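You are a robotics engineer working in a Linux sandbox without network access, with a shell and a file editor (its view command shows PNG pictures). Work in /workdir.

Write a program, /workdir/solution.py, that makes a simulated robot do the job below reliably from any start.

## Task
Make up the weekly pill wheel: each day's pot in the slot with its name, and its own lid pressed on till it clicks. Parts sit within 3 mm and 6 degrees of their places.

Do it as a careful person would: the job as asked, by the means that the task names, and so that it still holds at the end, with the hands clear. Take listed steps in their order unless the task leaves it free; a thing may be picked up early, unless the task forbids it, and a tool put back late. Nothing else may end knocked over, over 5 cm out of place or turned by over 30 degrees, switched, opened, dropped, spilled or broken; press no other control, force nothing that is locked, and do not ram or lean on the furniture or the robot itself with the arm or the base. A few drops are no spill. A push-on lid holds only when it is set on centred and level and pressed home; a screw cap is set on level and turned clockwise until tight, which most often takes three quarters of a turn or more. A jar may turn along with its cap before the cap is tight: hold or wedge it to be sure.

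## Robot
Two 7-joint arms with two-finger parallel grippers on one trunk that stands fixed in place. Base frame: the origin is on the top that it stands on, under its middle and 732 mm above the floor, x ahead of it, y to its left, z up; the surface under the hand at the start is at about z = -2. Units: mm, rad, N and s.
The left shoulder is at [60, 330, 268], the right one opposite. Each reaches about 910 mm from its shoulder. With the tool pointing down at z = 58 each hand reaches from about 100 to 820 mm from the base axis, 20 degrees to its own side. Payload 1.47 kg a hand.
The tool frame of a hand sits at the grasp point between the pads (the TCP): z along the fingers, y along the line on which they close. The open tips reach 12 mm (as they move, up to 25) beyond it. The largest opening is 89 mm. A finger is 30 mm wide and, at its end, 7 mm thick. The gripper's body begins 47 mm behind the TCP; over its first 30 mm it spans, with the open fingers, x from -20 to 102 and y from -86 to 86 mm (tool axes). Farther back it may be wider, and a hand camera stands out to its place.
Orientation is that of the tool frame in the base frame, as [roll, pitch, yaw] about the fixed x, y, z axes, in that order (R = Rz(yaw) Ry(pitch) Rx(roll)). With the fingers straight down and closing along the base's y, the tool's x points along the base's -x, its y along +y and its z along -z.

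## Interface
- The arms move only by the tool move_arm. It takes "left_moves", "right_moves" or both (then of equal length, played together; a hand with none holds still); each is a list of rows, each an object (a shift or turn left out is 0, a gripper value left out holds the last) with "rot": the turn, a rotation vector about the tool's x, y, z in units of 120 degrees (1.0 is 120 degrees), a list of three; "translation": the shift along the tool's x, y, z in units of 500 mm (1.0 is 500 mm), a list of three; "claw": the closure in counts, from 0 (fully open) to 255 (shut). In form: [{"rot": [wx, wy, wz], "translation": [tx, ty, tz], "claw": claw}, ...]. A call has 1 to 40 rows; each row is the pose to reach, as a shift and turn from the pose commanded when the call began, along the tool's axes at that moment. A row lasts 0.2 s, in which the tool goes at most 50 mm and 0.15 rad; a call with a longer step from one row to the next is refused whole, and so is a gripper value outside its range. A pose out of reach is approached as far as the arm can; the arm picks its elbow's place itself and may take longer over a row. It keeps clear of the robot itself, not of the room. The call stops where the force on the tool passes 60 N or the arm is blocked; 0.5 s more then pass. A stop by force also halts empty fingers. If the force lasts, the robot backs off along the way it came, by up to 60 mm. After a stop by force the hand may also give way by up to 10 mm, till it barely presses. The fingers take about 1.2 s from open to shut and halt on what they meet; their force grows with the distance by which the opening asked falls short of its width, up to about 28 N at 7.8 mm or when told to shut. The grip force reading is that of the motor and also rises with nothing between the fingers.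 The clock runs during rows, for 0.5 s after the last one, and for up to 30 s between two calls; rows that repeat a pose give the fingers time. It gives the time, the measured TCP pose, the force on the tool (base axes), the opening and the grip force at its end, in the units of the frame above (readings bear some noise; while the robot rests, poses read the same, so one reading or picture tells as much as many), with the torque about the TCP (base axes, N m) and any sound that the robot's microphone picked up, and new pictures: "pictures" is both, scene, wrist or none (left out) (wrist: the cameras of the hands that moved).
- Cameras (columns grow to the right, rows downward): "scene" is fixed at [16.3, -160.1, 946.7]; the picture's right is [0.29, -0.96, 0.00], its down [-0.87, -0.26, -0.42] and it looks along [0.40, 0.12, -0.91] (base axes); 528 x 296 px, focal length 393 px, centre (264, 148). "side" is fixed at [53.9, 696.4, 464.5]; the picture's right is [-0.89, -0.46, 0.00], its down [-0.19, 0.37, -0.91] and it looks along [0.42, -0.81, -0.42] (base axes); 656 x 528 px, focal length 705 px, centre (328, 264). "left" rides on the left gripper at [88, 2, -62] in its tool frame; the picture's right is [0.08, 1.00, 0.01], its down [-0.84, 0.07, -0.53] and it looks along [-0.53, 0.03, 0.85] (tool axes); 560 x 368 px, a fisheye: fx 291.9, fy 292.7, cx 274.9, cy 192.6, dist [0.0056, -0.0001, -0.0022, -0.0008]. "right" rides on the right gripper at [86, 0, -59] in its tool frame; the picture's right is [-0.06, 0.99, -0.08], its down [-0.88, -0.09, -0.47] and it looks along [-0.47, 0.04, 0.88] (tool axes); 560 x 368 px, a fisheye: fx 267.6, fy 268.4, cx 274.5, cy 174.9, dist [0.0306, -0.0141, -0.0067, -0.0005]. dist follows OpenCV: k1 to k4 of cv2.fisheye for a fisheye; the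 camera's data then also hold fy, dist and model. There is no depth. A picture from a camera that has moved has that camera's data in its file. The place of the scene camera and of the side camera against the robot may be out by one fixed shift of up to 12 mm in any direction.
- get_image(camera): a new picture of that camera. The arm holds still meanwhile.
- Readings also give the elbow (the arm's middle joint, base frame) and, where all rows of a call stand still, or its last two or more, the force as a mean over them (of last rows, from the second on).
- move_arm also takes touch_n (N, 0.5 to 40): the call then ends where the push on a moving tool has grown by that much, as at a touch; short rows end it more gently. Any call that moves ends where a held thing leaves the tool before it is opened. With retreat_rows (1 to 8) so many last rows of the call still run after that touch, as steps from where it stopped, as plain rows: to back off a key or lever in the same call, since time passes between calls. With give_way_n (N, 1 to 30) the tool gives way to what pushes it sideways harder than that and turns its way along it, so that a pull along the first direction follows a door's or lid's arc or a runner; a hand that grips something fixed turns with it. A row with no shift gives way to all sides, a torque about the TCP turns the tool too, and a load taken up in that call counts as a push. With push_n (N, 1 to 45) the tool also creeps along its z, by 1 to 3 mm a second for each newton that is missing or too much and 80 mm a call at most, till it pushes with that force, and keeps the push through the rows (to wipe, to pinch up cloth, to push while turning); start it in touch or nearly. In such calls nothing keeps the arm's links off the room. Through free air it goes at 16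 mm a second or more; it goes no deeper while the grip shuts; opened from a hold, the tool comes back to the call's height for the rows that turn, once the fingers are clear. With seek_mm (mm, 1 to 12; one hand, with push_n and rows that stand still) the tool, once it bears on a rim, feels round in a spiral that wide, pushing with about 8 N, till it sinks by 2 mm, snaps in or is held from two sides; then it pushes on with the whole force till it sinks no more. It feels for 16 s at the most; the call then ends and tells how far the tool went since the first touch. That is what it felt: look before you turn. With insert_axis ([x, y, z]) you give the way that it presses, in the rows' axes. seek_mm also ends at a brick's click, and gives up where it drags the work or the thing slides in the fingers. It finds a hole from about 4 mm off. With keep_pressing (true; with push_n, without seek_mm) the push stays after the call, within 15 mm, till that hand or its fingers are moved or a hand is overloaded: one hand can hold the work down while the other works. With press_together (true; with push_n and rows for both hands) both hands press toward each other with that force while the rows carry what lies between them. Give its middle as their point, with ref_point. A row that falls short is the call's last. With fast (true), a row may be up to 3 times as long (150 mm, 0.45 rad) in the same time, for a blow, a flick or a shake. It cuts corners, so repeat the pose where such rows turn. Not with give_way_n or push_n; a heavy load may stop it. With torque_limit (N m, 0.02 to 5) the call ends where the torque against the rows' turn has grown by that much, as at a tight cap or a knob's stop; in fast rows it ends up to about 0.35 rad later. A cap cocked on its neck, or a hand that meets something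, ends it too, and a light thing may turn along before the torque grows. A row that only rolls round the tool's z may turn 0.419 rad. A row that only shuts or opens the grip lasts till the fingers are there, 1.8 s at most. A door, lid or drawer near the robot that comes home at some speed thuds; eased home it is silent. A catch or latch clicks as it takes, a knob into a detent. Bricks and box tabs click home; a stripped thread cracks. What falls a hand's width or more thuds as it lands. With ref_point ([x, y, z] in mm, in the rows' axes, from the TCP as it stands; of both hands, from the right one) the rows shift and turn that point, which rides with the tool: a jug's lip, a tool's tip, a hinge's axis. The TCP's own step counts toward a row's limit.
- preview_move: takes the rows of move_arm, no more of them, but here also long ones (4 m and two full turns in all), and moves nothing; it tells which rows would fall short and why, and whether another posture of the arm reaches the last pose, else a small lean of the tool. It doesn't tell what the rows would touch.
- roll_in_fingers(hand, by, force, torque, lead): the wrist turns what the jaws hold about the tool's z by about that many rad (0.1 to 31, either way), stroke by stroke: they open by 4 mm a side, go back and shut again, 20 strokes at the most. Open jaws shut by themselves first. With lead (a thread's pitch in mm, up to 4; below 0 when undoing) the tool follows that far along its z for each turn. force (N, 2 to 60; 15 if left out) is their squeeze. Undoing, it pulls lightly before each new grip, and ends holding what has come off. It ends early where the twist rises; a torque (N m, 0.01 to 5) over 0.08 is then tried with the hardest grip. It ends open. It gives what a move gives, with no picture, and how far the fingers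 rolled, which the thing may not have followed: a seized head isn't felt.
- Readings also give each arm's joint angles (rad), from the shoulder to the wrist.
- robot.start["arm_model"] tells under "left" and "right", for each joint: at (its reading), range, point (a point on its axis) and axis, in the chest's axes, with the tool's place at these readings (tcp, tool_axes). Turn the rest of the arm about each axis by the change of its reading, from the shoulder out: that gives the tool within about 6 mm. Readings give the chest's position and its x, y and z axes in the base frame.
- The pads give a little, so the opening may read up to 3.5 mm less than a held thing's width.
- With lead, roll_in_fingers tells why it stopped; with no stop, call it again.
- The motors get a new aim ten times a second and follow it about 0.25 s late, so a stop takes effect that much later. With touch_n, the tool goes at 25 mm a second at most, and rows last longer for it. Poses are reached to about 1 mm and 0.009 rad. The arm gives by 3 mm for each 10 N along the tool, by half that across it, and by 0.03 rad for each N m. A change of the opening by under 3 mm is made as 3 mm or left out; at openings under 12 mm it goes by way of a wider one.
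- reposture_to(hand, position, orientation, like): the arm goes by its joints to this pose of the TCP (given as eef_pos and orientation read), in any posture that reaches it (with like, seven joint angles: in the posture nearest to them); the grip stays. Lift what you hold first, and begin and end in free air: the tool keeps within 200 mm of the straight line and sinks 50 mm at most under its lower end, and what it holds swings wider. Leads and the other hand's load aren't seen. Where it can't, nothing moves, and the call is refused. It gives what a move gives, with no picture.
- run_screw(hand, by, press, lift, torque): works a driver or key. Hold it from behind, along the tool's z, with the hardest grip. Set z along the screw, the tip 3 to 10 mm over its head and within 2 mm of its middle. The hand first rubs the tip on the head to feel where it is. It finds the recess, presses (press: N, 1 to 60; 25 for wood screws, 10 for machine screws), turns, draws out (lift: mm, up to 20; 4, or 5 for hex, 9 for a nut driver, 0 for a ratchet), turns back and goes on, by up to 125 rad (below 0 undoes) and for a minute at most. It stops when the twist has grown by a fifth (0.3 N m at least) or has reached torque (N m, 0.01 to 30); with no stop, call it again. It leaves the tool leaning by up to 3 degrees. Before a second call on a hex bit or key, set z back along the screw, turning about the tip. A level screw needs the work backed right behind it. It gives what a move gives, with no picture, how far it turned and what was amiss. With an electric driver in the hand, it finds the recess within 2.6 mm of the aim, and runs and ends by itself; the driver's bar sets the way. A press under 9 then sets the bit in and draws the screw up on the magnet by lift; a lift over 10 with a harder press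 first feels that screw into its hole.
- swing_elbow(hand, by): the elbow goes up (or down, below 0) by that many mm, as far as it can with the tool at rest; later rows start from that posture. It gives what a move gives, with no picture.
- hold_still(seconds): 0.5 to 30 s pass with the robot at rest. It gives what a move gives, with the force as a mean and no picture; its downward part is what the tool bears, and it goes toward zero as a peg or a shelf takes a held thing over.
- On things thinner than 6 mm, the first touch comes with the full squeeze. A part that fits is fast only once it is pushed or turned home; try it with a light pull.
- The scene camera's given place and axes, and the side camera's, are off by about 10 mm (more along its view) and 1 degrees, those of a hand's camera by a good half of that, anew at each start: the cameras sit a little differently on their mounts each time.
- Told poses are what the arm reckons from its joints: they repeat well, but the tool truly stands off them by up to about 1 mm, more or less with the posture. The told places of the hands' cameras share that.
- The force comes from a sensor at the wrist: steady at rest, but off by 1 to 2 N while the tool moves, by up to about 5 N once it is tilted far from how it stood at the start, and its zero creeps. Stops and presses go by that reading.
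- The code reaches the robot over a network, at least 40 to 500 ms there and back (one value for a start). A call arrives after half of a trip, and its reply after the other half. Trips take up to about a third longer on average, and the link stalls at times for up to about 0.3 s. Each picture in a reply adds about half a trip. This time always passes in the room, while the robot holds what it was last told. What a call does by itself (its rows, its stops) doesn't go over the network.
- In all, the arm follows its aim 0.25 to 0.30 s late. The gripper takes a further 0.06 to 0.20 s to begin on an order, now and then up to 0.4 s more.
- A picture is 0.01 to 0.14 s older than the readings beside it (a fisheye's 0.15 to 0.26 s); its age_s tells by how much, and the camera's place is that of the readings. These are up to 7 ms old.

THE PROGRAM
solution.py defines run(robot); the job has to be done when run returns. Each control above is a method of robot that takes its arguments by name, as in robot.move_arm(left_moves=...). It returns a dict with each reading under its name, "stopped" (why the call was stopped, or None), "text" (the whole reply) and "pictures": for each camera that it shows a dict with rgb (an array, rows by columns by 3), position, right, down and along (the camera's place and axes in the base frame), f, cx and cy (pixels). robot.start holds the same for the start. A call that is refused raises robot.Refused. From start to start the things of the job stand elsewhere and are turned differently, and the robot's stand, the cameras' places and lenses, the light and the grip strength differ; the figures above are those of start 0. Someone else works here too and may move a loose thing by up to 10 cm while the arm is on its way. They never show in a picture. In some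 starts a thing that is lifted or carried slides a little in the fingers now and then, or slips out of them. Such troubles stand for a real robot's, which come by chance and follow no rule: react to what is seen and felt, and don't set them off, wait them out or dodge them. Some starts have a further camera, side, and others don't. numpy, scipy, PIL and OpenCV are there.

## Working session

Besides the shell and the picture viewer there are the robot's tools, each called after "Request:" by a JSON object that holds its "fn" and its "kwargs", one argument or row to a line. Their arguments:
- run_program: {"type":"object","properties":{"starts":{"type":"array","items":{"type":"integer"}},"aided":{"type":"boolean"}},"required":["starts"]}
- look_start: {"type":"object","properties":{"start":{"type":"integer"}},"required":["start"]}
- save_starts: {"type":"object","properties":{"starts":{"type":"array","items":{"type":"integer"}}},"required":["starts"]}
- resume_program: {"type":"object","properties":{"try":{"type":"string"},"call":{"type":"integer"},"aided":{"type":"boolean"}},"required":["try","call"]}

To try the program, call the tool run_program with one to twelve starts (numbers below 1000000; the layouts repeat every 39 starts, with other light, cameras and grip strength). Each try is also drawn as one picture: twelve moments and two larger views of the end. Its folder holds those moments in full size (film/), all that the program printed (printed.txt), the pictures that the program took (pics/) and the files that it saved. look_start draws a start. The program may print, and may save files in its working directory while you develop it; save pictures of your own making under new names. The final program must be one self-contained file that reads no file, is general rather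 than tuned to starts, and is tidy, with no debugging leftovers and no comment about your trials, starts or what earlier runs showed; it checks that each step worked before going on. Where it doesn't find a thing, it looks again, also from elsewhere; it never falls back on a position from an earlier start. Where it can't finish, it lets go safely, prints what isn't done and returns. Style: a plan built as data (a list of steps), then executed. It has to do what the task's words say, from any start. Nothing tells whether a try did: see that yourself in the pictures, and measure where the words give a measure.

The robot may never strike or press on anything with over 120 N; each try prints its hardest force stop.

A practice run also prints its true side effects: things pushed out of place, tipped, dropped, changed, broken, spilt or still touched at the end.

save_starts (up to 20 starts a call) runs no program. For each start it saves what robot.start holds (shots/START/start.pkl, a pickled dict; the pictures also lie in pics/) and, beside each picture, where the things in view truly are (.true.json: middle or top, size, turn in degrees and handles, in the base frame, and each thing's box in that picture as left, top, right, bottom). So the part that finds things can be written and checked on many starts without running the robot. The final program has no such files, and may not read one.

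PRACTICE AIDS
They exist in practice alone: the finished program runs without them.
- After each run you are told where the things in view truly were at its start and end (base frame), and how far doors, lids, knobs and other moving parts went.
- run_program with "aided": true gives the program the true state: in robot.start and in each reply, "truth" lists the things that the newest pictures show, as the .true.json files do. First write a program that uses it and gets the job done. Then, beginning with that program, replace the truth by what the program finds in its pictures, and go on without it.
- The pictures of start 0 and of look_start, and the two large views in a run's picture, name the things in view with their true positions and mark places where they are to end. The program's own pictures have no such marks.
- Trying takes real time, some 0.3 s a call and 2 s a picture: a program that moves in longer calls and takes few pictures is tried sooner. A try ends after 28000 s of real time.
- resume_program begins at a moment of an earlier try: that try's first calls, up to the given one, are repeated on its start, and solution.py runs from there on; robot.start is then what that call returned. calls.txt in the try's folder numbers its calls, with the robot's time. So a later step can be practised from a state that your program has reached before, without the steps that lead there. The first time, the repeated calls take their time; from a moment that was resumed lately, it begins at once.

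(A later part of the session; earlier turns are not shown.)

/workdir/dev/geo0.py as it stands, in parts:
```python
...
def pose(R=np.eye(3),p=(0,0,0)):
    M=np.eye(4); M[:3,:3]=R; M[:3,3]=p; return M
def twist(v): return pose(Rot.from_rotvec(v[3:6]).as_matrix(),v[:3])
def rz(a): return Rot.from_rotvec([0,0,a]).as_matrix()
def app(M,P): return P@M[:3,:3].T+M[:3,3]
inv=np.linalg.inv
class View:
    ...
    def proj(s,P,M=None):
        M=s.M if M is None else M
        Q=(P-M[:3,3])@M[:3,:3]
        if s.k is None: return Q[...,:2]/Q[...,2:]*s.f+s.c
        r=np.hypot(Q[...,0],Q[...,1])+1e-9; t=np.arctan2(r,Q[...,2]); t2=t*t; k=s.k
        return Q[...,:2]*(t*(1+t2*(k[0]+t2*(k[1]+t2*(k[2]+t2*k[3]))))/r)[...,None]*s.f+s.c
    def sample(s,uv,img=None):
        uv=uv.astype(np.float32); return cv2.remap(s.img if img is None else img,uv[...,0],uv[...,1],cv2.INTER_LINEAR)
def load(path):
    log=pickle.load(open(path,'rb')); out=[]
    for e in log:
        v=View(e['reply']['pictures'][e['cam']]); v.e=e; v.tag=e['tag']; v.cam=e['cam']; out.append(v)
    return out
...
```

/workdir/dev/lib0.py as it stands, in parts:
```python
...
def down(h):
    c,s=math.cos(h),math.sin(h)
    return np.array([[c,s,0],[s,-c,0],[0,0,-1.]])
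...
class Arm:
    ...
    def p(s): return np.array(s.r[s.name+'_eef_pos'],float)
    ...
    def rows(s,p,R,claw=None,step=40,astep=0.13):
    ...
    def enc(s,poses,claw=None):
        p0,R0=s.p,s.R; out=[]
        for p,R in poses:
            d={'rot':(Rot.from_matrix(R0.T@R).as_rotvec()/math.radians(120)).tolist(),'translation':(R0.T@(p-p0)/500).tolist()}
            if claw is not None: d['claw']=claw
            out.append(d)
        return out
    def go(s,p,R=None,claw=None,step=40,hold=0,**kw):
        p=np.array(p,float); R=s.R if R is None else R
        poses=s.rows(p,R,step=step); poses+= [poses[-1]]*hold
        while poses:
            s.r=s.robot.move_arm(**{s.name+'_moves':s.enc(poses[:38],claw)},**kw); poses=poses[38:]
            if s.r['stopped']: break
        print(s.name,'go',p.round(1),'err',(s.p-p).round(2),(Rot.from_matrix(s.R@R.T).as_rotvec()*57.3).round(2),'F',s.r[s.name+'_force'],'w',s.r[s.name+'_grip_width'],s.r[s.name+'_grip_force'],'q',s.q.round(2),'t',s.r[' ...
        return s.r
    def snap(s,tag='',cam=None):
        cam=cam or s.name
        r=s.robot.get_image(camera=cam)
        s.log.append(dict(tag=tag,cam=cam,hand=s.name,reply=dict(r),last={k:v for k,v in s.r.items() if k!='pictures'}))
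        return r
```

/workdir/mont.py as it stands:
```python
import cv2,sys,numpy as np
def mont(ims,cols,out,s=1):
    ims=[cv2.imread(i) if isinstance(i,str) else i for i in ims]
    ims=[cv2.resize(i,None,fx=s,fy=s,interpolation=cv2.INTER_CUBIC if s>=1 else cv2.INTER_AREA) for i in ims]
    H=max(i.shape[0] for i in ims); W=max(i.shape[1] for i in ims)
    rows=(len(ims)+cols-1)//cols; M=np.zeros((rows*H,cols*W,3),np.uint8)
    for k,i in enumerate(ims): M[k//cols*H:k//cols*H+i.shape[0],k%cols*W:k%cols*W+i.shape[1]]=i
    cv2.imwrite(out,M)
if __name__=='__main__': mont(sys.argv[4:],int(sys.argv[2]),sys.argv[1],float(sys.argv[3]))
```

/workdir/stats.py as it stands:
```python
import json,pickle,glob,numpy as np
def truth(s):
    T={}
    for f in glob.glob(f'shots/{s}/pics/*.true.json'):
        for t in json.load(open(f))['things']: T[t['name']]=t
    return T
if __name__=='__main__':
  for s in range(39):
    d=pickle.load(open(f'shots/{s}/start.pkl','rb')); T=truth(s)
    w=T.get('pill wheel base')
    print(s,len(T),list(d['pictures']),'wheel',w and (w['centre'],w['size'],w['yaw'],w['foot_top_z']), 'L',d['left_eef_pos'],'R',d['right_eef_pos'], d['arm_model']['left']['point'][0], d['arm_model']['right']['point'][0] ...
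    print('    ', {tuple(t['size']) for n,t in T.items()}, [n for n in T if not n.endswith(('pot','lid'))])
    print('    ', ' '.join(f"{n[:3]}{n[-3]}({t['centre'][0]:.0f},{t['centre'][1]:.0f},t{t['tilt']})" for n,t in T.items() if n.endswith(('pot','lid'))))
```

View /workdir/v/a.png

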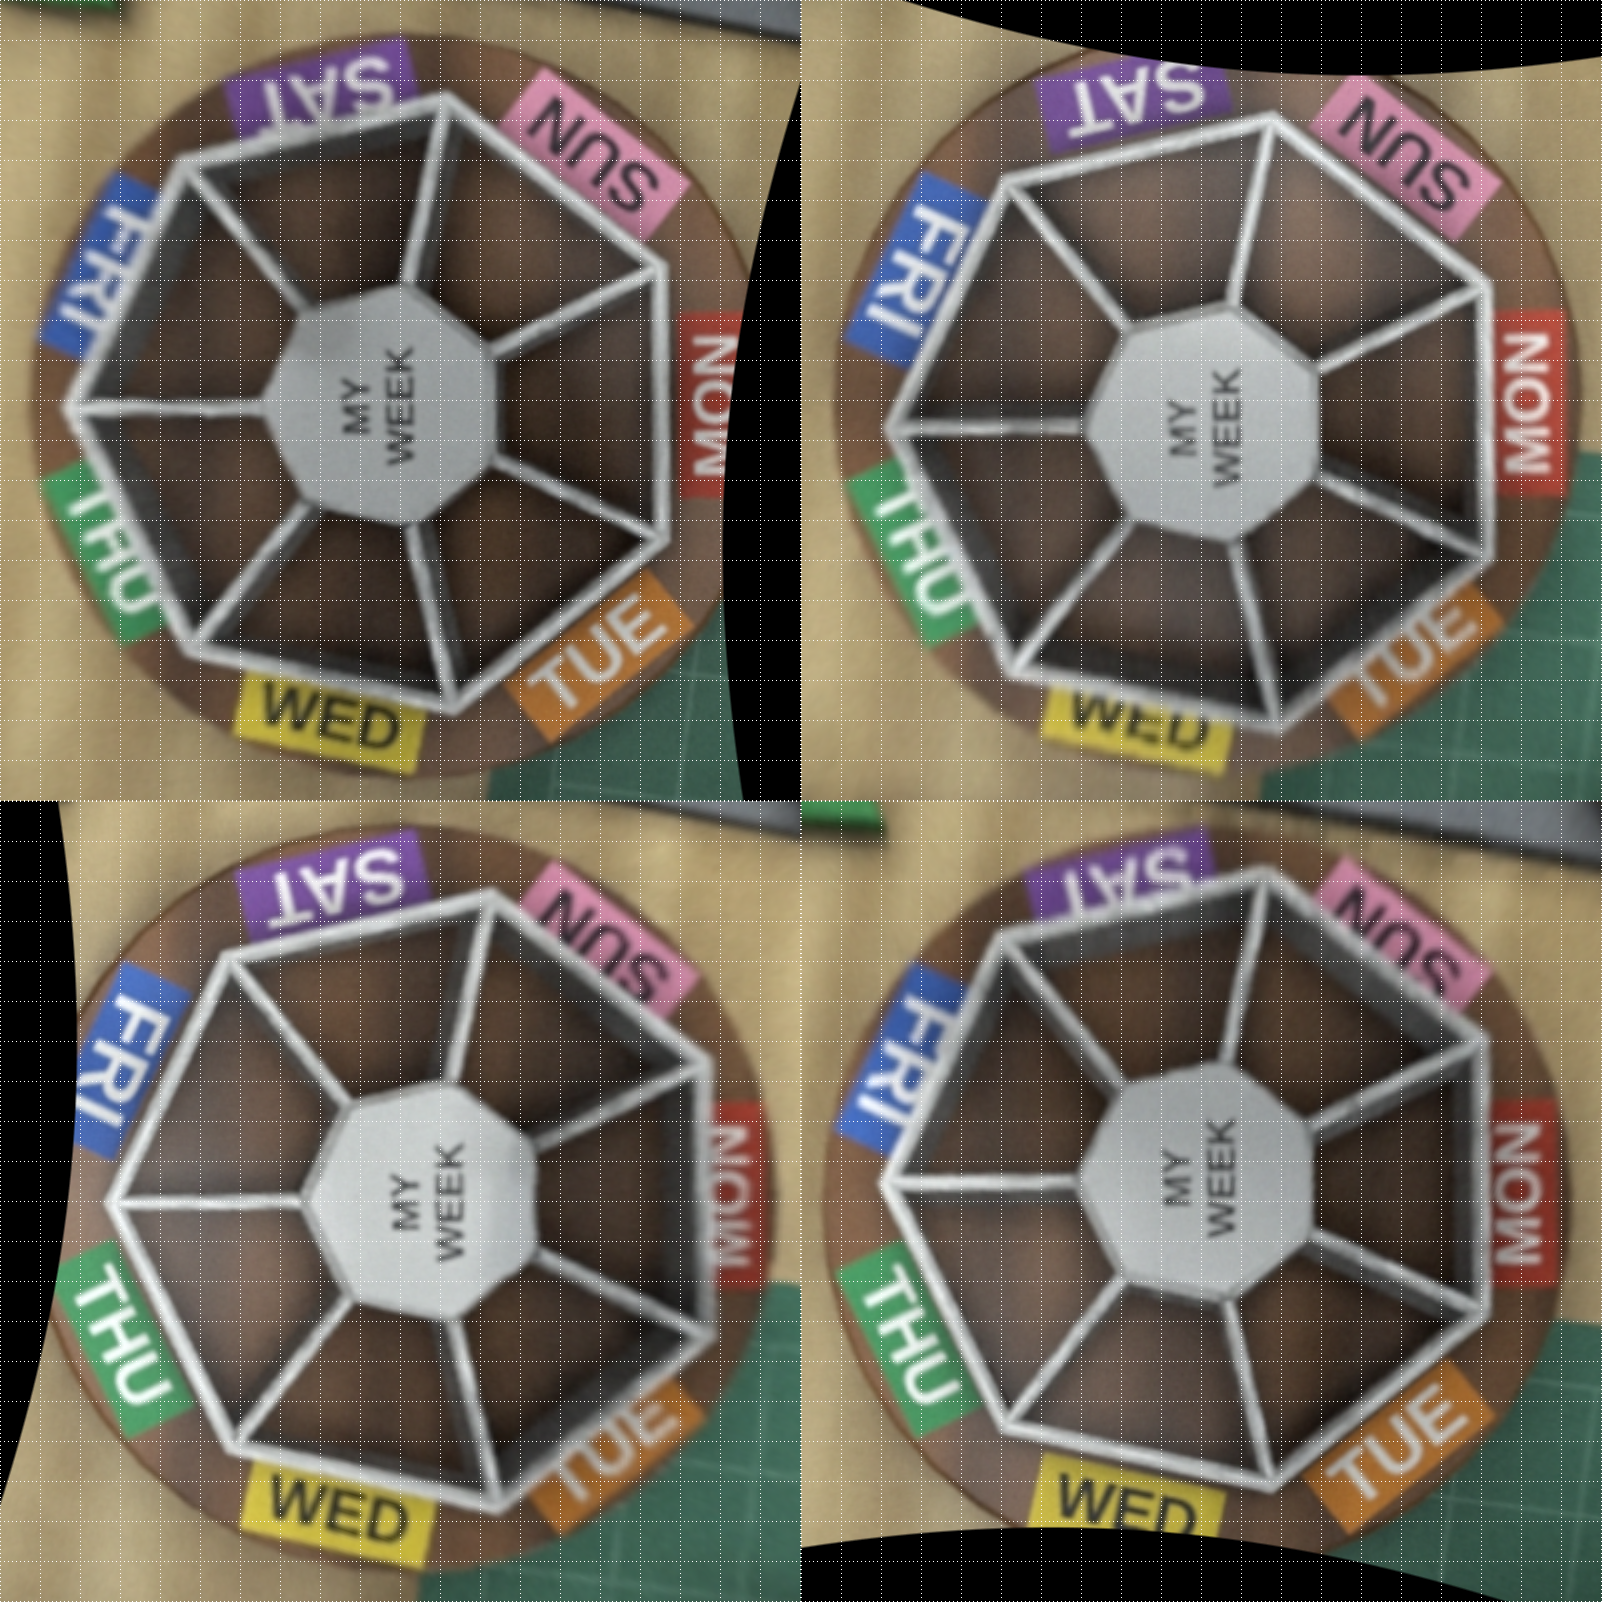

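```bash
cd /workdir; cat >> dev/geo0.py <<'E'
TAN=math.tan(math.pi/7)
def solid(poly,z0,z1):
    poly=np.array(poly,float); e=np.roll(poly,-1,0)-poly; n=np.c_[e[:,1],-e[:,0],0*e[:,0]]; n/=np.linalg.norm(n,axis=1)[:,None]
    return np.vstack([n,[0,0,1],[0,0,-1]]),np.r_[(n[:,:2]*poly).sum(1),z1,-z0]
def hidden(P,eye,solids,grow=-0.05):
    D=eye-P; out=np.zeros(len(P),bool)
    for n,d in solids:
        a=d+grow-P@n.T; b=D@n.T; t=a/np.where(abs(b)<1e-9,1e-9,b)
        out|=np.maximum(np.where(b<0,t,-9).max(1),0)<np.where(b>=0,t,9).min(1)
    return out
def pts(edges,counts=None,step=2.0,margin=1.2):
    P=[];T=[];C=[];I=[]
    for k,(a,b) in enumerate(edges):
        a=np.array(a,float);b=np.array(b,float);L=np.linalg.norm(b-a); n=counts[k] if counts else max(2,int(L/step)); C.append(n)
        t=np.linspace(margin/L,1-margin/L,n)[:,None]; P.append(a+(b-a)*t); T.append(np.tile((b-a)/L,(n,1))); I+= [k]*n
    return np.vstack(P),np.vstack(T),C,np.array(I)
def search(v,P,T,W):
    uv=v.proj(P); t=v.proj(P+T*0.1)-uv; t/=np.linalg.norm(t,axis=1)[:,None]; n=np.c_[t[:,1],-t[:,0]]
    o=np.arange(-W-1,W+1.01,0.5)
    pr=sum(v.sample(uv[:,None]+n[:,None]*o[None,:,None]+k*t[:,None]) for k in (-1.5,0,1.5))/3
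    g=np.linalg.norm(pr[:,2:]-pr[:,:-2],axis=2); oo=o[1:-1]
    pk=(g[:,1:-1]>=g[:,:-2])&(g[:,1:-1]>g[:,2:]); sc=g[:,1:-1]*pk*np.exp(-0.5*(oo[1:-1]/W/0.8)**2)
    j=sc.argmax(1)+1; i=np.arange(len(j)); a,b,c=g[i,j-1],g[i,j],g[i,j+1]
    d=oo[j]+0.25*(a-c)/np.minimum(a-2*b+c,-1e-6)
    H,Wd=v.rgb.shape[:2]
    ok=(sc.max(1)>4)&(uv[:,0]>W)&(uv[:,0]<Wd-W)&(uv[:,1]>W+2)&(uv[:,1]<H-W)
    return uv+n*d[:,None],n,ok,b
def draw(v,P,Q=None,s=3):
    im=cv2.resize(v.rgb[...,::-1],None,fx=s,fy=s,interpolation=cv2.INTER_CUBIC)
    for u in (v.proj(P)+.5)*s-.5: cv2.circle(im,tuple(np.round(u*8).astype(int)),8,(0,255,0),-1,cv2.LINE_AA,3)
    if Q is not None:
        for u in (Q+.5)*s-.5: cv2.circle(im,tuple(np.round(u*8).astype(int)),6,(255,255,0),-1,cv2.LINE_AA,3)
    return im
E
cat > dev/meas_wheel.py <<'E'
import sys; sys.path.insert(0,'dev')
from geo0 import *
from mont import mont
V=load('runs/003_start0/log.pkl')[:7]
names='l0 l1 lw ri ro h hub hh sw'.split(); g0=np.array([68.5,85.5,22.5,60,63,9,25.5,10,1.5])
def shape(g):
    l0,l1,lw,ri,ro,h,hub,hh,sw=g; E=[];S=[]
    for k in range(7):
        R=rz(k*2*math.pi/7); R2=rz((k+.5)*2*math.pi/7)
        e=[((l1,-lw+4,0),(l1,lw-4,0)),((l0,lw,0),(l1-2,lw,0)),((l0,-lw,0),(l1-2,-lw,0)),((l0,-lw,0),(l0,lw,0)),((ri,-25,h),(ri,25,h)),((ro,-28,h),(ro,28,h)),((hub,-10,hh),(hub,10,hh))]
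        E+=[(R@a,R@b) for a,b in e]
        E+=[(R2@(31,y,h),R2@(64,y,h)) for y in (-sw,sw)]
        S.append(solid([(R@(x,y*x*TAN,0))[:2] for x,y in ((ri,-1),(ro,-1),(ro,1),(ri,1))],0,h))
    return E,S
x=np.r_[np.zeros(6),364,-32,20,math.radians(-171),g0,np.zeros(6*len(V))]
def Wp(x): return pose(rz(x[9]),x[6:9])
def cam(x,i): return V[i].told@twist(x[:6])@twist(x[19+6*i:25+6*i])
C=pts(shape(g0)[0])[2]
for it,Wn in enumerate((10,8,6,4,3,2,2,1.5)):
    E,S=shape(x[10:19]); P,T,_,I=pts(E,C); obs=[]
    for i,v in enumerate(V):
        v.M=cam(x,i); M=Wp(x); eye=app(inv(M),v.M[:3,3]); vis=~hidden(P,eye,S)&~((I%9<4)&hidden(P,eye,S,2.5))
        d=eye-P; vis&=(I%9<4)|(d[:,2]/np.linalg.norm(d,axis=1)>0.85)
        if it<2: vis&=(I%9<3)|(I%9==6)
        q,n,ok,b=search(v,app(M,P),T@M[:3,:3].T,Wn); obs.append((vis&ok,q,n))
    def res(x):
        P=app(Wp(x),pts(shape(x[10:19])[0],C)[0])
        r=np.concatenate([((V[i].proj(P[m],cam(x,i))-q[m])*n[m]).sum(1) for i,(m,q,n) in enumerate(obs)])
        c=Wn/4; r=np.sign(r)*c*np.sqrt(np.log1p((r/c)**2))
        return np.r_[r,x[:3]/4,x[3:6]/0.006,(x[19:].reshape(-1,6)/[.15,.15,.15,.001,.001,.001]).ravel(),(x[10:19]-g0)*(30 if it<2 else 0)]
    x=least_squares(res,x,x_scale='jac',max_nfev=10).x
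    print(np.abs(res(x)).mean().round(3),x[:3].round(2),np.degrees(x[3:6]).round(2),x[6:9].round(2),np.degrees(x[9]).round(2),dict(zip(names,x[10:19].round(2).tolist())))
print((x[19:].reshape(-1,6)*[1,1,1,57,57,57]).round(2))
np.save('dev/xw.npy',x)
mont([draw(V[i],app(Wp(x),P)[obs[i][0]])[:950,100:1600] for i in (1,5)],1,'v/a.png')
E
time python3 dev/meas_wheel.py
```

```text
1.655 [-2.27  0.13  0.11] [-0.16  0.22  0.43] [363.63 -31.85  21.1 ] -170.95 {'l0': 68.5, 'l1': 85.33, 'lw': 22.59, 'ri': 60.0, 'ro': 63.0, 'h': 9.0, 'hub': 25.85, 'hh': 9.95, 'sw': 1.5}
1.296 [-2.13  0.36 -0.12] [-0.25  0.08  0.35] [363.73 -31.92  22.37] -170.78 {'l0': 68.5, 'l1': 85.33, 'lw': 22.65, 'ri': 60.0, 'ro': 63.0, 'h': 9.0, 'hub': 25.8, 'hh': 9.96, 'sw': 1.5}
0.528 [-2.48  1.7   1.27] [-0.1   0.11  0.57] [363.71 -31.67  26.11] -170.93 {'l0': 65.34, 'l1': 81.74, 'lw': 22.17, 'ri': 60.77, 'ro': 60.81, 'h': 8.51, 'hub': 25.59, 'hh': 7.39, 'sw': 1.59}
0.34 [-2.66  2.09  1.2 ] [-0.06  0.18  0.58] [363.69 -31.66  26.72] -170.93 {'l0': 64.74, 'l1': 81.06, 'lw': 22.09, 'ri': 60.61, 'ro': 60.63, 'h': 8.53, 'hub': 25.5, 'hh': 7.42, 'sw': 1.58}
0.285 [-2.72  1.94  1.18] [-0.11  0.2   0.59] [363.7  -31.65  26.65] -170.94 {'l0': 64.56, 'l1': 81.04, 'lw': 22.11, 'ri': 60.64, 'ro': 60.65, 'h': 8.52, 'hub': 25.5, 'hh': 7.44, 'sw': 1.59}
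0.239 [-2.74  1.91  1.17] [-0.12  0.21  0.58] [363.72 -31.67  26.56] -170.93 {'l0': 64.5, 'l1': 81.09, 'lw': 22.12, 'ri': 60.66, 'ro': 60.67, 'h': 8.57, 'hub': 25.51, 'hh': 7.51, 'sw': 1.6}
0.234 [-2.75  1.9   1.17] [-0.12  0.21  0.59] [363.72 -31.67  26.55] -170.93 {'l0': 64.49, 'l1': 81.09, 'lw': 22.12, 'ri': 60.66, 'ro': 60.67, 'h': 8.57, 'hub': 25.51, 'hh': 7.5, 'sw': 1.59}
0.208 [-2.8   1.87  1.16] [-0.13  0.23  0.59] [363.72 -31.68  26.51] -170.93 {'l0': 64.48, 'l1': 81.12, 'lw': 22.13, 'ri': 60.67, 'ro': 60.68, 'h': 8.6, 'hub': 25.52, 'hh': 7.54, 'sw': 1.6}
[[ 0.04  0.06  0.05 -0.04  0.04  0.01]
 [ 0.04  0.1  -0.2  -0.02  0.03  0.01]
 [ 0.01 -0.02  0.06 -0.02 -0.02  0.03]
 [ 0.05 -0.07 -0.08  0.03  0.01 -0.04]
 [-0.09 -0.08  0.1   0.03 -0.04 -0.01]
 [ 0.08 -0.01  0.04  0.01  0.    0.  ]
 [-0.13  0.02  0.04  0.   -0.03  0.02]]
real	0m12.649s
user	0m20.327s
sys	0m0.085s
```

View /workdir/v/a.png

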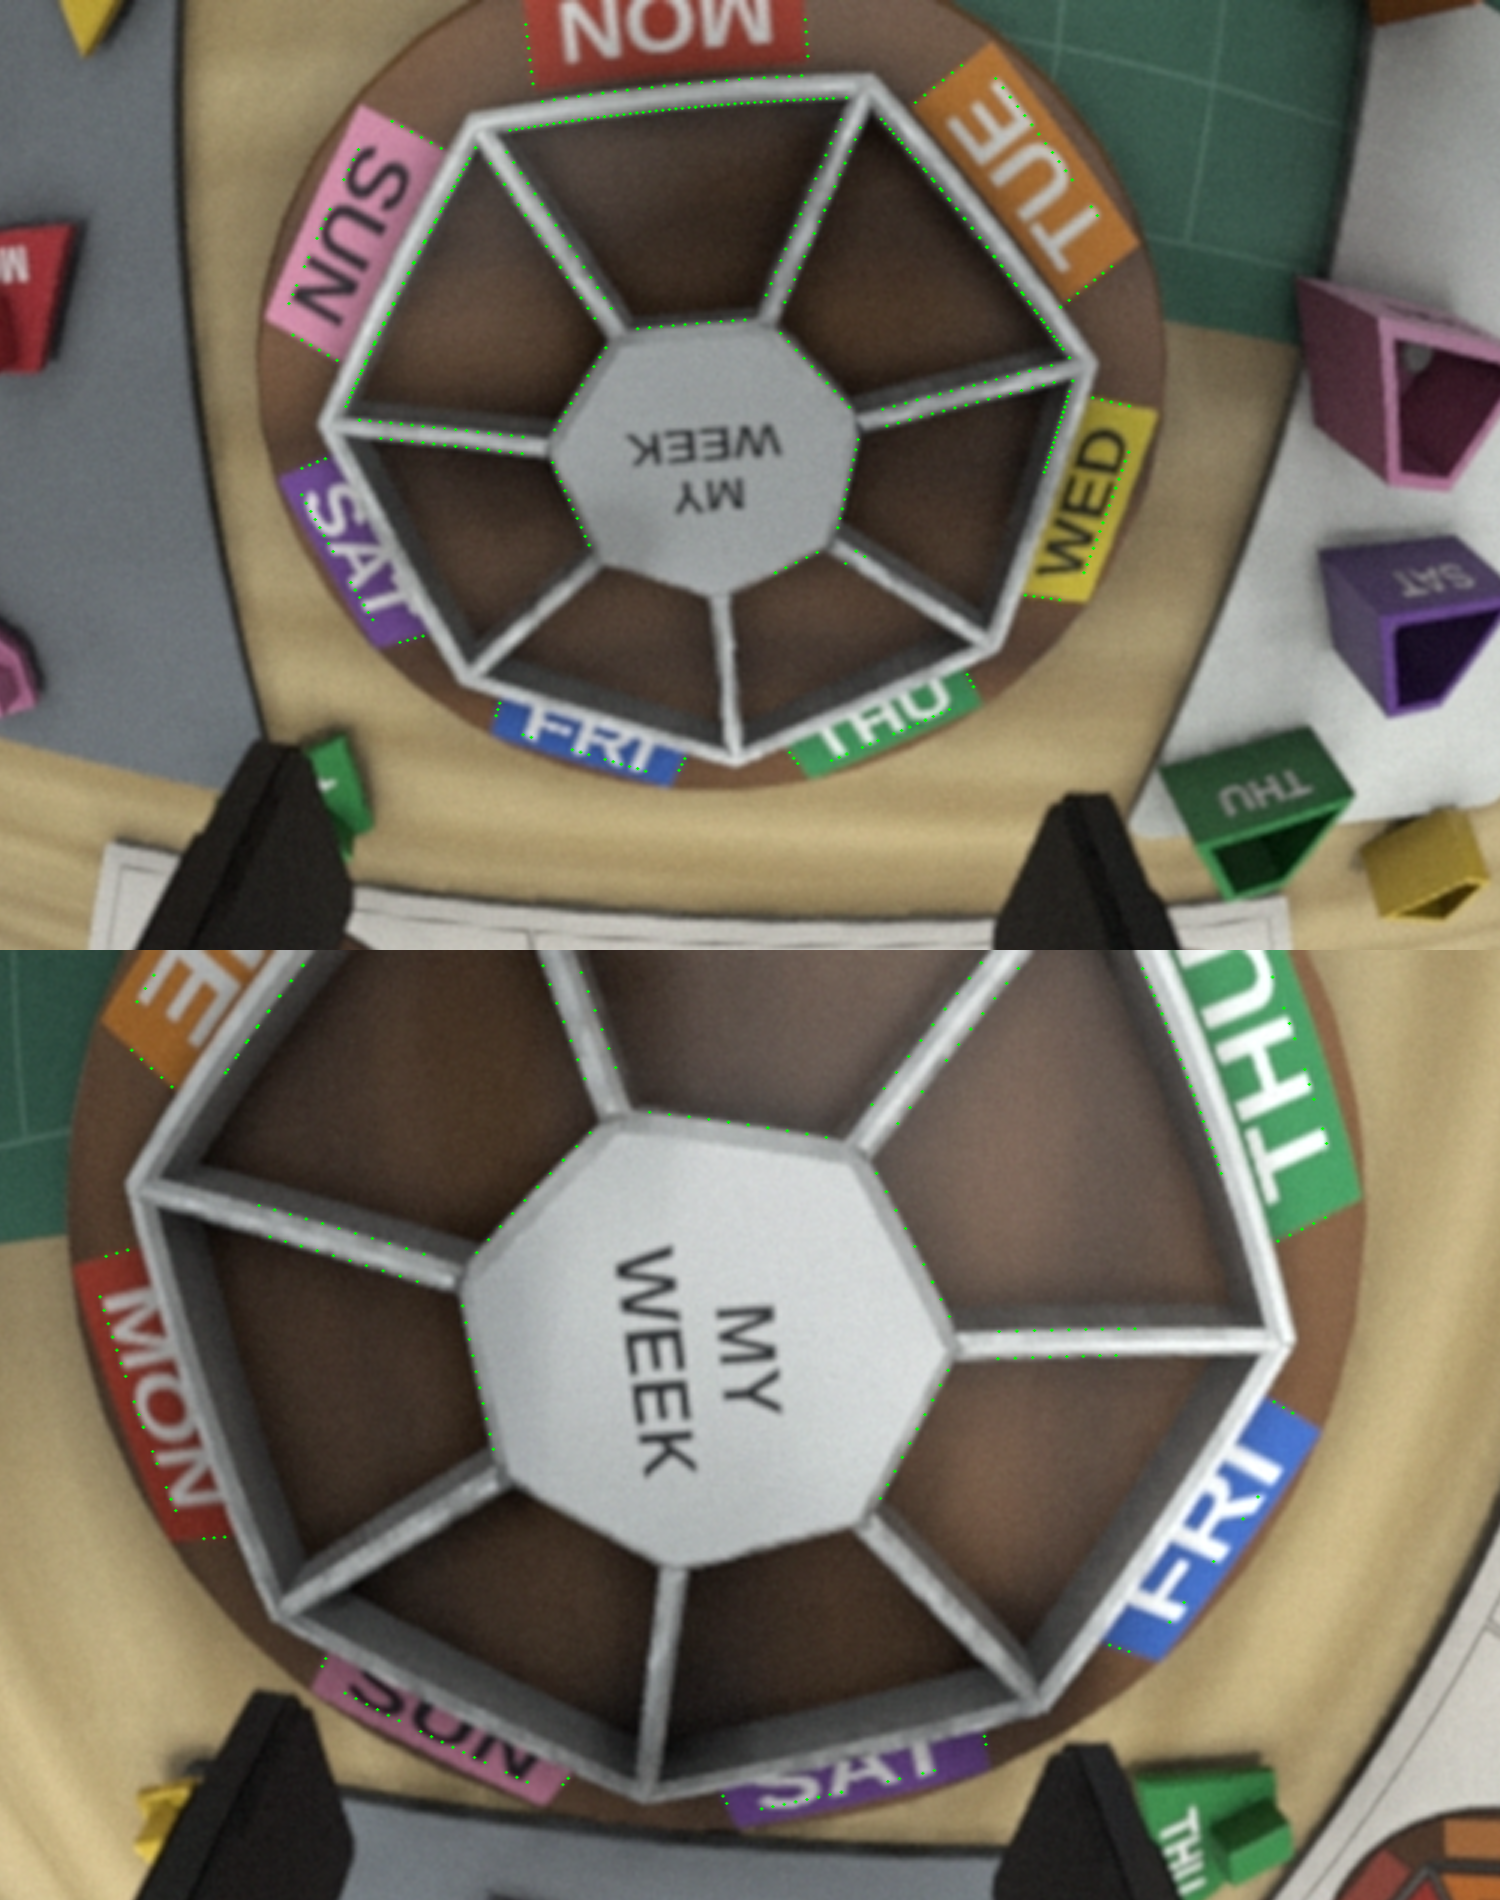

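```bash
cd /workdir; sed -i 's/g0=np.array(\[68.5,85.5,22.5,60,63,9,25.5,10,1.5\])/g0=np.array([66.5,84.7,22.1,60.6,63.8,9.6,25.5,8.5,1.6])/; s/x=np.r_\[np.zeros(6),364,-32,20,/x=np.r_[-2.8,1.87,1.16,-.002,.004,.01,363.7,-31.7,25.5,/; s/(10,8,6,4,3,2,2,1.5)/(3,3,2.5,2,2,2,1.5)/' dev/meas_wheel.py; python3 dev/meas_wheel.py | tail -9
cat > dev/meas_pot.py <<'E'
import sys; sys.path.insert(0,'dev')
from geo0 import *
from mont import mont
kind=sys.argv[1]
V=[v for v in load('runs/003_start0/log.pkl') if v.tag==kind]
def prism(poly,z0,z1):
    E=[];n,_=solid(poly,z0,z1);k=len(poly)
    for i in range(k):
        a,b=poly[i],poly[(i+1)%k]
        E+=[((*a,z1),(*b,z1),n[i],n[k]),((*a,z0),(*b,z0),n[i],n[k+1]),((*a,z0),(*a,z1),n[i],n[i-1])]
    return E
def trap(d,w,ins=0):
    d2=d/2-ins; wm=w-ins/math.cos(math.pi/7)
    return [(-d2,-(wm-d2*TAN)),(d2,-(wm+d2*TAN)),(d2,wm+d2*TAN),(-d2,wm-d2*TAN)]
if kind=='pot':
    names='d w h t'.split(); g0=np.array([34,18.3,32,3.]); x0=[333,117,41,-177]; c0=np.load('dev/xw.npy')[:6]; cw=0.05
    def shape(g):
        d,w,h,t=g; E=prism(trap(d,w),-h,0); p=trap(d,w,t)
        E+=[((*p[i],0),(*p[i-1],0),(0,0,1),(0,0,1)) for i in range(4)]
        return E,[solid(trap(d,w),-h,0)]
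else:
    names='d w t k0 k1 kw kh'.split(); g0=np.array([34,18.3,3,-15,3,6,16.]); x0=[336,-198,float(sys.argv[2]),-182]; c0=np.zeros(6); cw=1
    def shape(g):
        d,w,t,k0,k1,kw,kh=g; kp=[(k0,-kw),(k1,-kw),(k1,kw),(k0,kw)]
        E=[e for i,e in enumerate(prism(trap(d,w),0,t)) if i%3<2]+prism(kp,t,kh)
        return E,[solid(trap(d,w),0,t),solid(kp,t,kh)]
ng=len(g0); x=np.r_[c0,x0[:3],math.radians(x0[3]),g0,np.zeros(6*len(V))]
def Wp(x): return pose(rz(x[9]),x[6:9])
def cam(x,i): return V[i].told@twist(x[:6])@twist(x[10+ng+6*i:16+ng+6*i])
ed=lambda E:[e[:2] for e in E]
C=pts(ed(shape(g0)[0]),step=1.5)[2]
for it,Wn in enumerate((4,4,3,3,2,2,1.5) if kind=='pot' else (18,15,12,10,8,6,4,3,3,2,2,2,1.5)):
    E,S=shape(x[10:10+ng]); P,T,_,I=pts(ed(E),C); obs=[]; N1=np.array([e[2] for e in E])[I]; N2=np.array([e[3] for e in E])[I]
    for i,v in enumerate(V):
        v.M=cam(x,i); M=Wp(x); eye=app(inv(M),v.M[:3,3]); d=eye-P; d/=np.linalg.norm(d,axis=1)[:,None]; a,b=(d*N1).sum(1),(d*N2).sum(1)
        vis=~hidden(P,eye,S)&((a>0)|(b>0))&((np.minimum(a,b)<0)|(np.minimum(a,b)>0.3))
        if Wn>4: vis&=(np.minimum(a,b)<0)&(I<8)
        q,n,ok,b=search(v,app(M,P),T@M[:3,:3].T,Wn); obs.append((vis&ok,q,n))
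    def res(x):
        P=app(Wp(x),pts(ed(shape(x[10:10+ng])[0]),C)[0])
        r=np.concatenate([((V[i].proj(P[m],cam(x,i))-q[m])*n[m]).sum(1) for i,(m,q,n) in enumerate(obs)])
        c=Wn/4; r=np.sign(r)*c*np.sqrt(np.log1p((r/c)**2))
        return np.r_[r,(x[:6]-c0)/[4,4,4,.006,.006,.006]/cw,(x[10+ng:].reshape(-1,6)/[.15,.15,.15,.001,.001,.001]).ravel()*(10 if Wn>3 else 1),(x[10:10+ng]-g0)*(100 if Wn>3 else 0)]
    x=least_squares(res,x,x_scale='jac',max_nfev=10).x
print(np.abs(res(x)).mean().round(3),x[:3].round(2),np.degrees(x[3:6]).round(2),x[6:9].round(2),np.degrees(x[9]).round(2),dict(zip(names,x[10:10+ng].round(2).tolist())))
print((x[10+ng:].reshape(-1,6)*[1,1,1,57,57,57]).round(2))
ims=[]
for i,v in enumerate(V):
    u=(v.proj(x[6:9])*3).astype(int); u=np.maximum(u,250); ims.append(draw(v,app(Wp(x),P)[obs[i][0]])[u[1]-250:u[1]+250,u[0]-250:u[0]+250])
mont(ims,3,f'v/{kind}.png')
E
python3 dev/meas_pot.py pot; python3 dev/meas_pot.py lid 10; python3 mont.py v/a.png 1 1 v/pot.png v/lid.png
```

```text
0.196 [-2.75  1.88  1.23] [-0.1   0.22  0.57] [363.75 -31.65  26.43] -170.91 {'l0': 48.92, 'l1': 84.74, 'lw': 22.15, 'ri': 60.68, 'ro': 64.37, 'h': 8.59, 'hub': 25.52, 'hh': 7.48, 'sw': 1.6}
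0.176 [-2.77  1.9   1.24] [-0.1   0.23  0.56] [363.74 -31.66  26.43] -170.9 {'l0': 48.78, 'l1': 84.74, 'lw': 22.14, 'ri': 60.68, 'ro': 64.36, 'h': 8.6, 'hub': 25.52, 'hh': 7.5, 'sw': 1.6}
[[ 0.05  0.08  0.07 -0.07  0.04  0.01]
 [ 0.05  0.11 -0.23 -0.04  0.02  0.01]
 [ 0.02 -0.03  0.02 -0.03 -0.03  0.02]
 [ 0.03 -0.07 -0.1   0.04  0.   -0.03]
 [-0.09 -0.07  0.15  0.03 -0.02 -0.01]
 [ 0.07 -0.02  0.09  0.05  0.02  0.  ]
 [-0.14  0.02 -0.02  0.01 -0.03  0.01]]
0.192 [-2.61  1.49  0.98] [-0.1   0.23  0.56] [332.77 117.15  39.71] -176.84 {'d': 34.34, 'w': 18.49, 'h': 31.03, 't': 3.25}
[[ 0.2  -0.31 -0.    0.07  0.04  0.03]
 [-0.02  0.03 -0.01 -0.01 -0.01 -0.  ]
 [ 0.02  0.11 -0.04 -0.03 -0.   -0.01]
 [ 0.06 -0.02 -0.08 -0.    0.01 -0.01]
 [-0.17 -0.04 -0.02 -0.   -0.05  0.01]]
0.239 [-3.36  1.43  0.3 ] [-0.07 -0.11 -0.09] [ 336.09 -197.92    4.81] -182.48 {'d': 33.92, 'w': 18.22, 't': -0.01, 'k0': -13.7, 'k1': 2.85, 'kw': 5.79, 'kh': 12.33}
[[ 0.02 -0.05 -0.01  0.03  0.01 -0.01]
 [ 0.08  0.13 -0.07 -0.04  0.03  0.  ]
 [-0.07 -0.05  0.01  0.01 -0.02  0.01]
 [ 0.08  0.05  0.02 -0.02  0.02 -0.01]
 [-0.1  -0.09  0.03  0.03 -0.03 -0.  ]
 [-0.01  0.01  0.02 -0.01 -0.01  0.01]]
```

View /workdir/v/a.png

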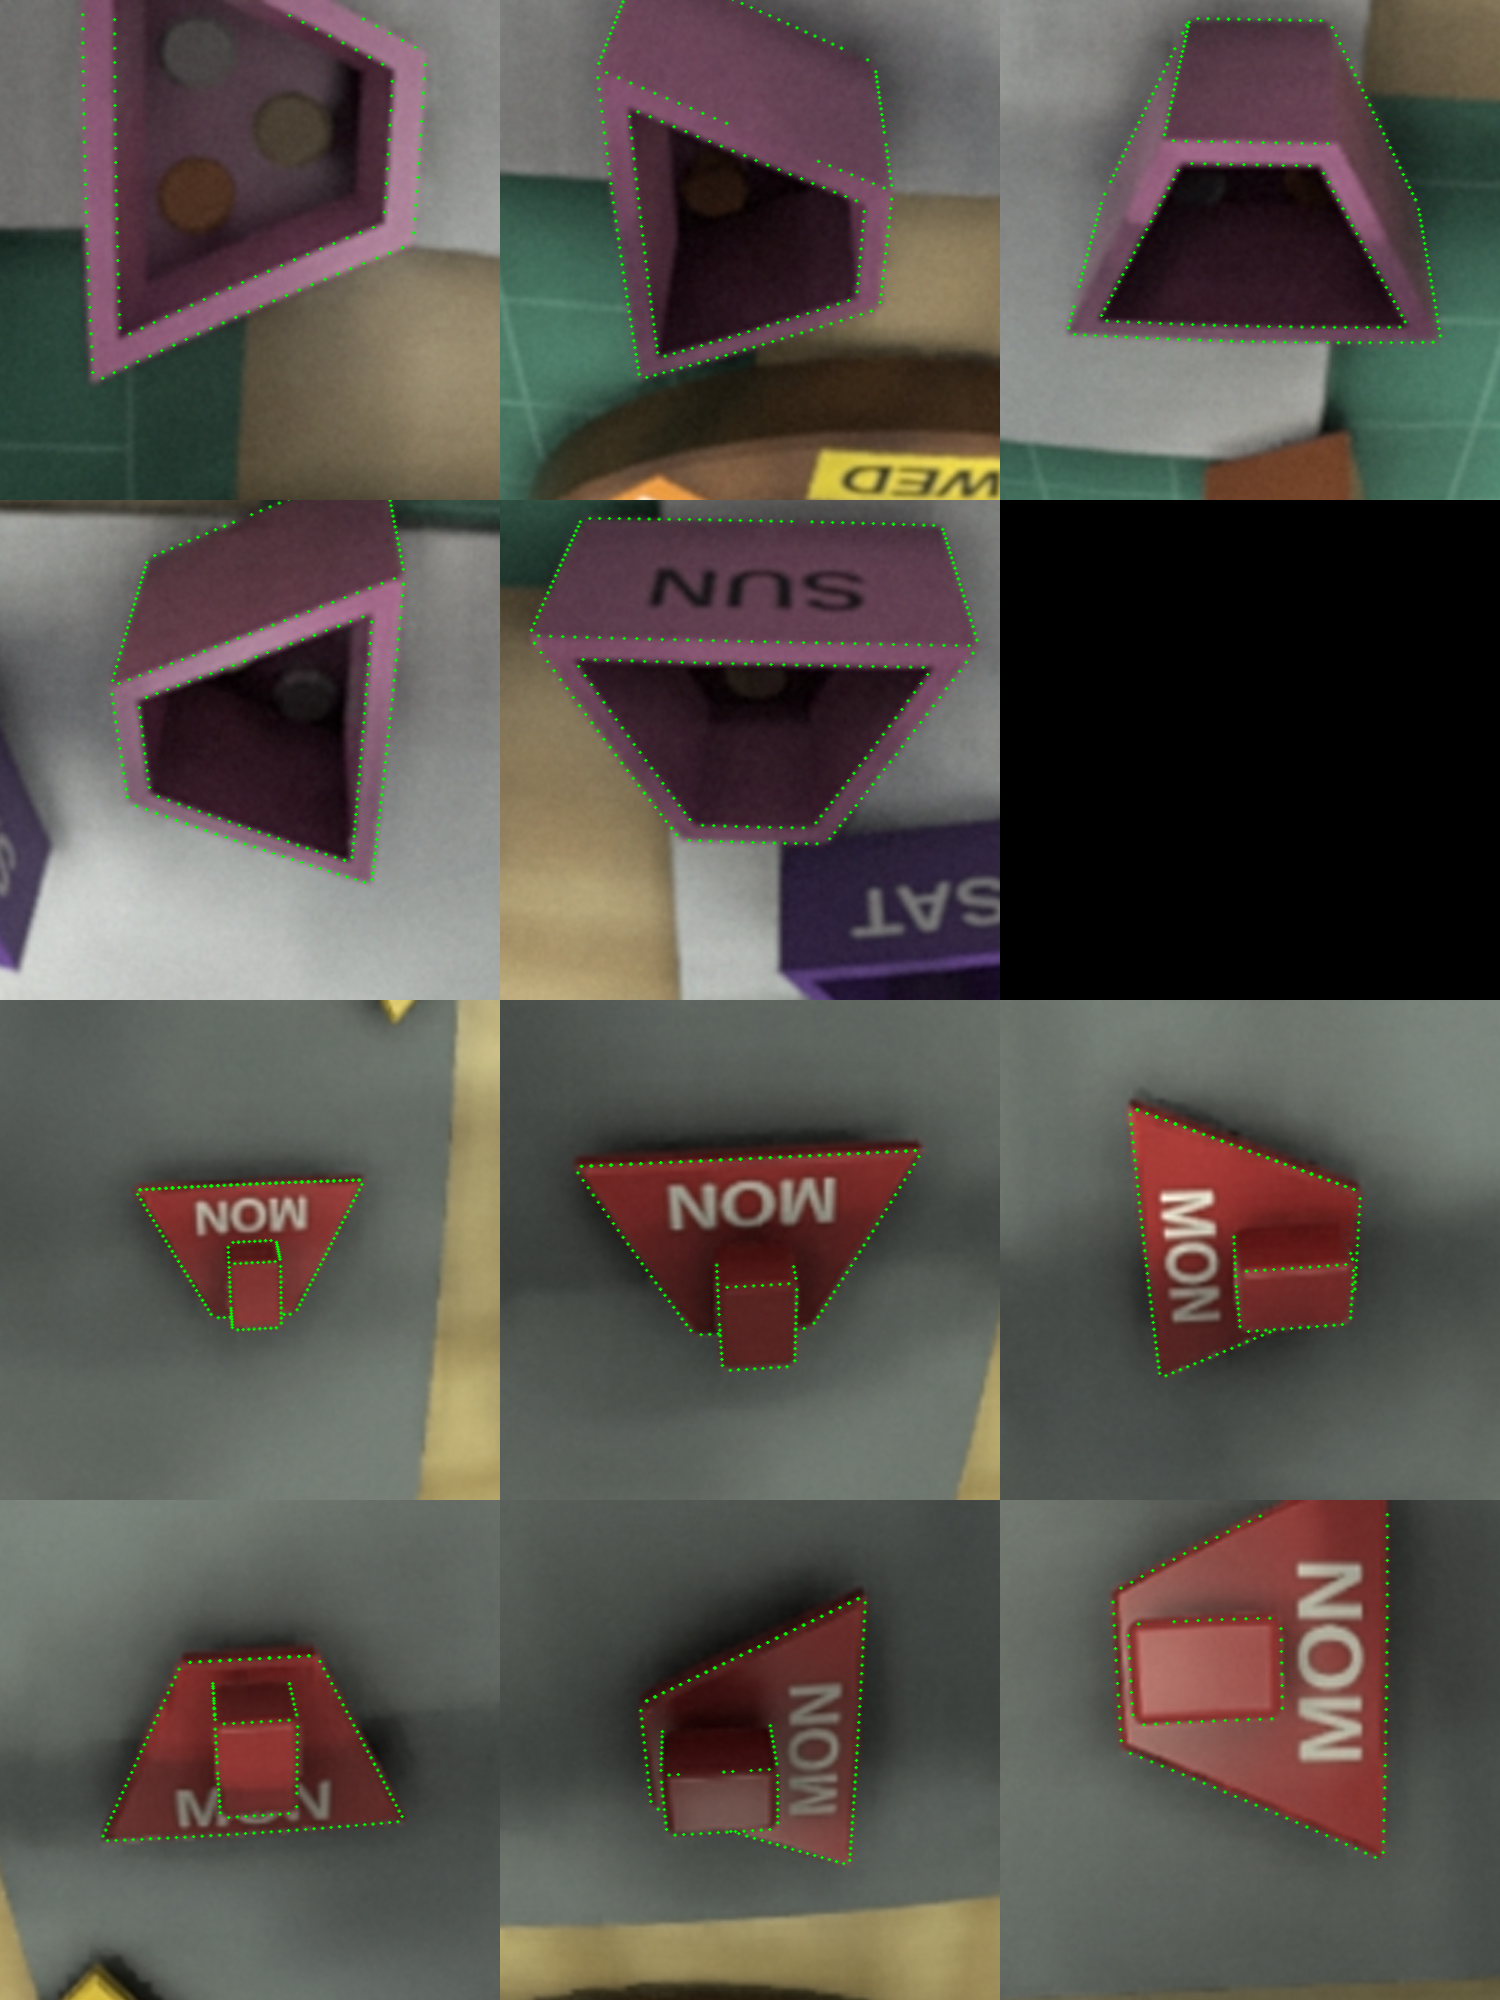

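```bash
cd /workdir; python3 - <<'E'
from stats import *
import math
for s in range(39):
    d=pickle.load(open(f'shots/{s}/start.pkl','rb')); T=truth(s); p=d['pictures']
    out=''
    if 'pill wheel leaflet' in T:
        L=T['pill wheel leaflet']; a=math.radians(L['yaw']+90); n=np.array([math.cos(a),math.sin(a)]); t=np.array([-n[1],n[0]])
        for k,o in T.items():
            if k.endswith((' pot',' lid','base')):
                r=np.array(o['centre'][:2])-L['centre'][:2]; dd=-(r@n)-L['size'][1]/2; lat=abs(r@t)-L['size'][0]/2
                if dd<80 and lat<80 or k.endswith('base'): out+=f" {k[:3]}{k[-3]} d{dd:.0f} lat{lat:.0f} t{o['tilt']};"
    print(s,'scene',p['scene']['position'].round(),'side',p['side']['position'].round(),p['left']['f'],p['right']['f'],out)
E
cat dev/lib0.py > solution.py; cat >> solution.py <<'E'
def run(robot):
    log=[]
    try:
        L=Arm(robot,'left',log); Rr=Arm(robot,'right',log)
        Rr.go([200,-600,280],down(-1.1))
        L.r=Rr.r
        L.go([330,300,150],down(0))
        def prev(A,p,R):
            poses=A.rows(np.array(p,float),R,step=100,astep=0.5)
            r=robot.preview_move(**{A.name+'_moves':A.enc(poses)})
            print('PREV',A.name,p,len(poses),{k:v for k,v in r.items() if k not in('truth','pictures','text')}, r['text'] if 0 else '')
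        for r in (260,220,190,160,130,110):
            prev(L,[60+r,330,40],down(0))
        for p,h in (([150,242,40],-.8),([121,445,40],1.1),([107,436,40],1.1),([107,436,40],2.6),([107,436,40],-0.4),([150,290,35],-0.4),([-25,600,40],0)):
            prev(L,p,down(h))
        L.go([220,330,130],down(0))
        L.go([170,330,130],down(0))
        L.snap('side','side')
        L.go([330,330,150],down(0))
        try:
            L.r=robot.reposture_to(hand='left',position=[170,330,120],orientation=[math.pi,0,0])
            print(L.r['text'])
        except robot.Refused as e: print('refused',e)
        L.snap('side','side'); L.snap('scene','scene')
        L.go([330,330,150],down(0))
        L.go([200,600,280],down(1.1))
        Rr.r=L.r
        Rr.go([330,-100,150],down(0))
        for p,h in (([150,242,40],-.8),([178,335,40],0),([187,360,40],0),([175,423,40],0),([121,445,40],0),([150,290,35],-0.4),([433,320,80],0),([500,200,40],0)):
            prev(Rr,p,down(h))
        Rr.go([300,200,130],down(0))
        Rr.go([178,335,100],down(0))
        L.snap('side','side'); L.snap('scene','scene')
    finally:
        pickle.dump(log,open('log.pkl','wb'))
E
```

```text
0 scene [  16. -160.  947.] side [ 54. 696. 464.] 291.9 267.6 
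1 scene [ 48. 206. 970.] side [ 332. -761.  345.] 270.3 301.3  pila d153 lat-190 t0; thup d66 lat-48 t0; satp d44 lat-61 t0;
2 scene [  26.  -31. 1010.] side [645. 647. 515.] 290.3 275.8  pila d167 lat-192 t0;
3 scene [ 85. -87. 979.] side [150. 828. 425.] 294.3 276.6  pila d183 lat-140 t0; monp d75 lat68 t10; wedp d72 lat-5 t0; sunp d70 lat36 t0;
4 scene [-60. 119. 960.] side [ 304. 1203.  607.] 285.4 298.5 
5 scene [ 116. -273. 1009.] side [ -21. 1203.  484.] 299.9 277.1 
6 scene [ -84. -104.  995.] side [446. 894. 347.] 268.2 280.5  pila d264 lat-218 t0; wedp d64 lat48 t0; monl d22 lat36 t0; tuel d58 lat-76 t0;
7 scene [ 45. 137. 984.] side [ 18. 844. 501.] 266.2 277.5 
8 scene [ 494.  322. 1341.] side [193. 900. 442.] 294.6 279.2  pila d188 lat-154 t0; monp d62 lat-55 t12; wedl d69 lat69 t0;
9 scene [ 536. -335. 1065.] side [ -16. -138. 1065.] 305.7 296.9 
10 scene [ 119.  132. 1004.] side [159. 881. 446.] 289.4 273.6 
11 scene [ 84.  87. 974.] side [328. 880. 383.] 290.2 310.0 
12 scene [  31.   69. 1006.] side [ -38. 1441.  377.] 304.9 284.8 
13 scene [ 141.   26. 1003.] side [  74. -699.  511.] 269.5 284.0 
14 scene [ -25. -194.  976.] side [641. 624. 459.] 290.1 301.6  pila d135 lat-209 t0; monl d40 lat-78 t0; thul d36 lat12 t18; fril d74 lat-72 t0;
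15 scene [  64.  -27. 1024.] side [ 598. -689.  415.] 279.2 297.4  pila d179 lat-138 t0; monp d58 lat78 t0;
16 scene [  43.  -63. 1028.] side [283. 803. 530.] 291.7 270.2  pila d134 lat-174 t0; thul d68 lat-28 t0;
17 scene [ 127.  -62. 1006.] side [ 94. 811. 402.] 267.5 293.9 
18 scene [  45.   -0. 1026.] side [ 243. 1126.  320.] 291.6 264.6 
19 scene [ -30.  -25. 1008.] side [   4. 1085.  613.] 286.0 279.1  pila d141 lat-152 t0; thul d60 lat17 t0;
20 scene [  35. -100. 1001.] side [111. 798. 416.] 280.0 288.6 
21 scene [   5. -118.  980.] side [ 298. 1078.  361.] 288.9 279.3  pila d165 lat-187 t0; monp d41 lat55 t0; tuel d72 lat-110 t0;
22 scene [169. -58. 989.] side [ 266. -753.  472.] 298.8 289.2  pila d169 lat-189 t0; monl d65 lat28 t0;
23 scene [121.  44. 990.] side [ 83. 845. 313.] 306.7 283.0 
24 scene [ 117.  -29. 1024.] side [ 246. 1197.  383.] 292.6 287.6  pila d174 lat-187 t0; wedp d-40 lat58 t0; monl d60 lat75 t0; thul d75 lat-64 t0;
25 scene [468. 403. 994.] side [ 191. -496.  436.] 270.3 277.9 
26 scene [-110.  -50. 1276.] side [  57. -817.  431.] 272.0 266.5 
27 scene [  98.  -51. 1006.] side [108. 791. 332.] 297.1 279.7  pila d173 lat-198 t0; sunp d41 lat-96 t16; fril d36 lat-65 t23;
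28 scene [  81. -235.  956.] side [ 521. -735.  385.] 292.8 297.5 
29 scene [  -4.   62. 1011.] side [  54. -840.  308.] 293.3 287.4  pila d174 lat-114 t0; thul d50 lat-69 t0; fril d66 lat75 t0;
30 scene [ 29.   8. 982.] side [128. 849. 395.] 272.9 287.4 
31 scene [  68. -291.  980.] side [  19. -862.  370.] 286.2 278.4 
32 scene [  24.  236. 1004.] side [546. 887. 372.] 302.4 294.2  pila d285 lat-188 t0; satp d72 lat-95 t9; tuel d63 lat-60 t0;
33 scene [   5. -241.  989.] side [101. 856. 445.] 277.7 301.6 
34 scene [ 36. -83. 968.] side [ 80. 853. 497.] 283.6 296.7 
35 scene [  66.   -4. 1047.] side [ 58. 860. 331.] 285.1 289.0  pila d219 lat-149 t0; wedp d45 lat6 t14; thul d51 lat-50 t0;
36 scene [ 32. -89. 995.] side [ 134. -991.  313.] 293.5 274.2  pila d256 lat-158 t0; thul d77 lat-98 t20;
37 scene [   8.   17. 1022.] side [167. 760. 523.] 270.6 256.7  pila d115 lat-167 t0; wedp d50 lat-52 t0; thul d25 lat78 t12;
38 scene [ 59.  92. 990.] side [ 71. 741. 396.] 279.2 291.6 
```

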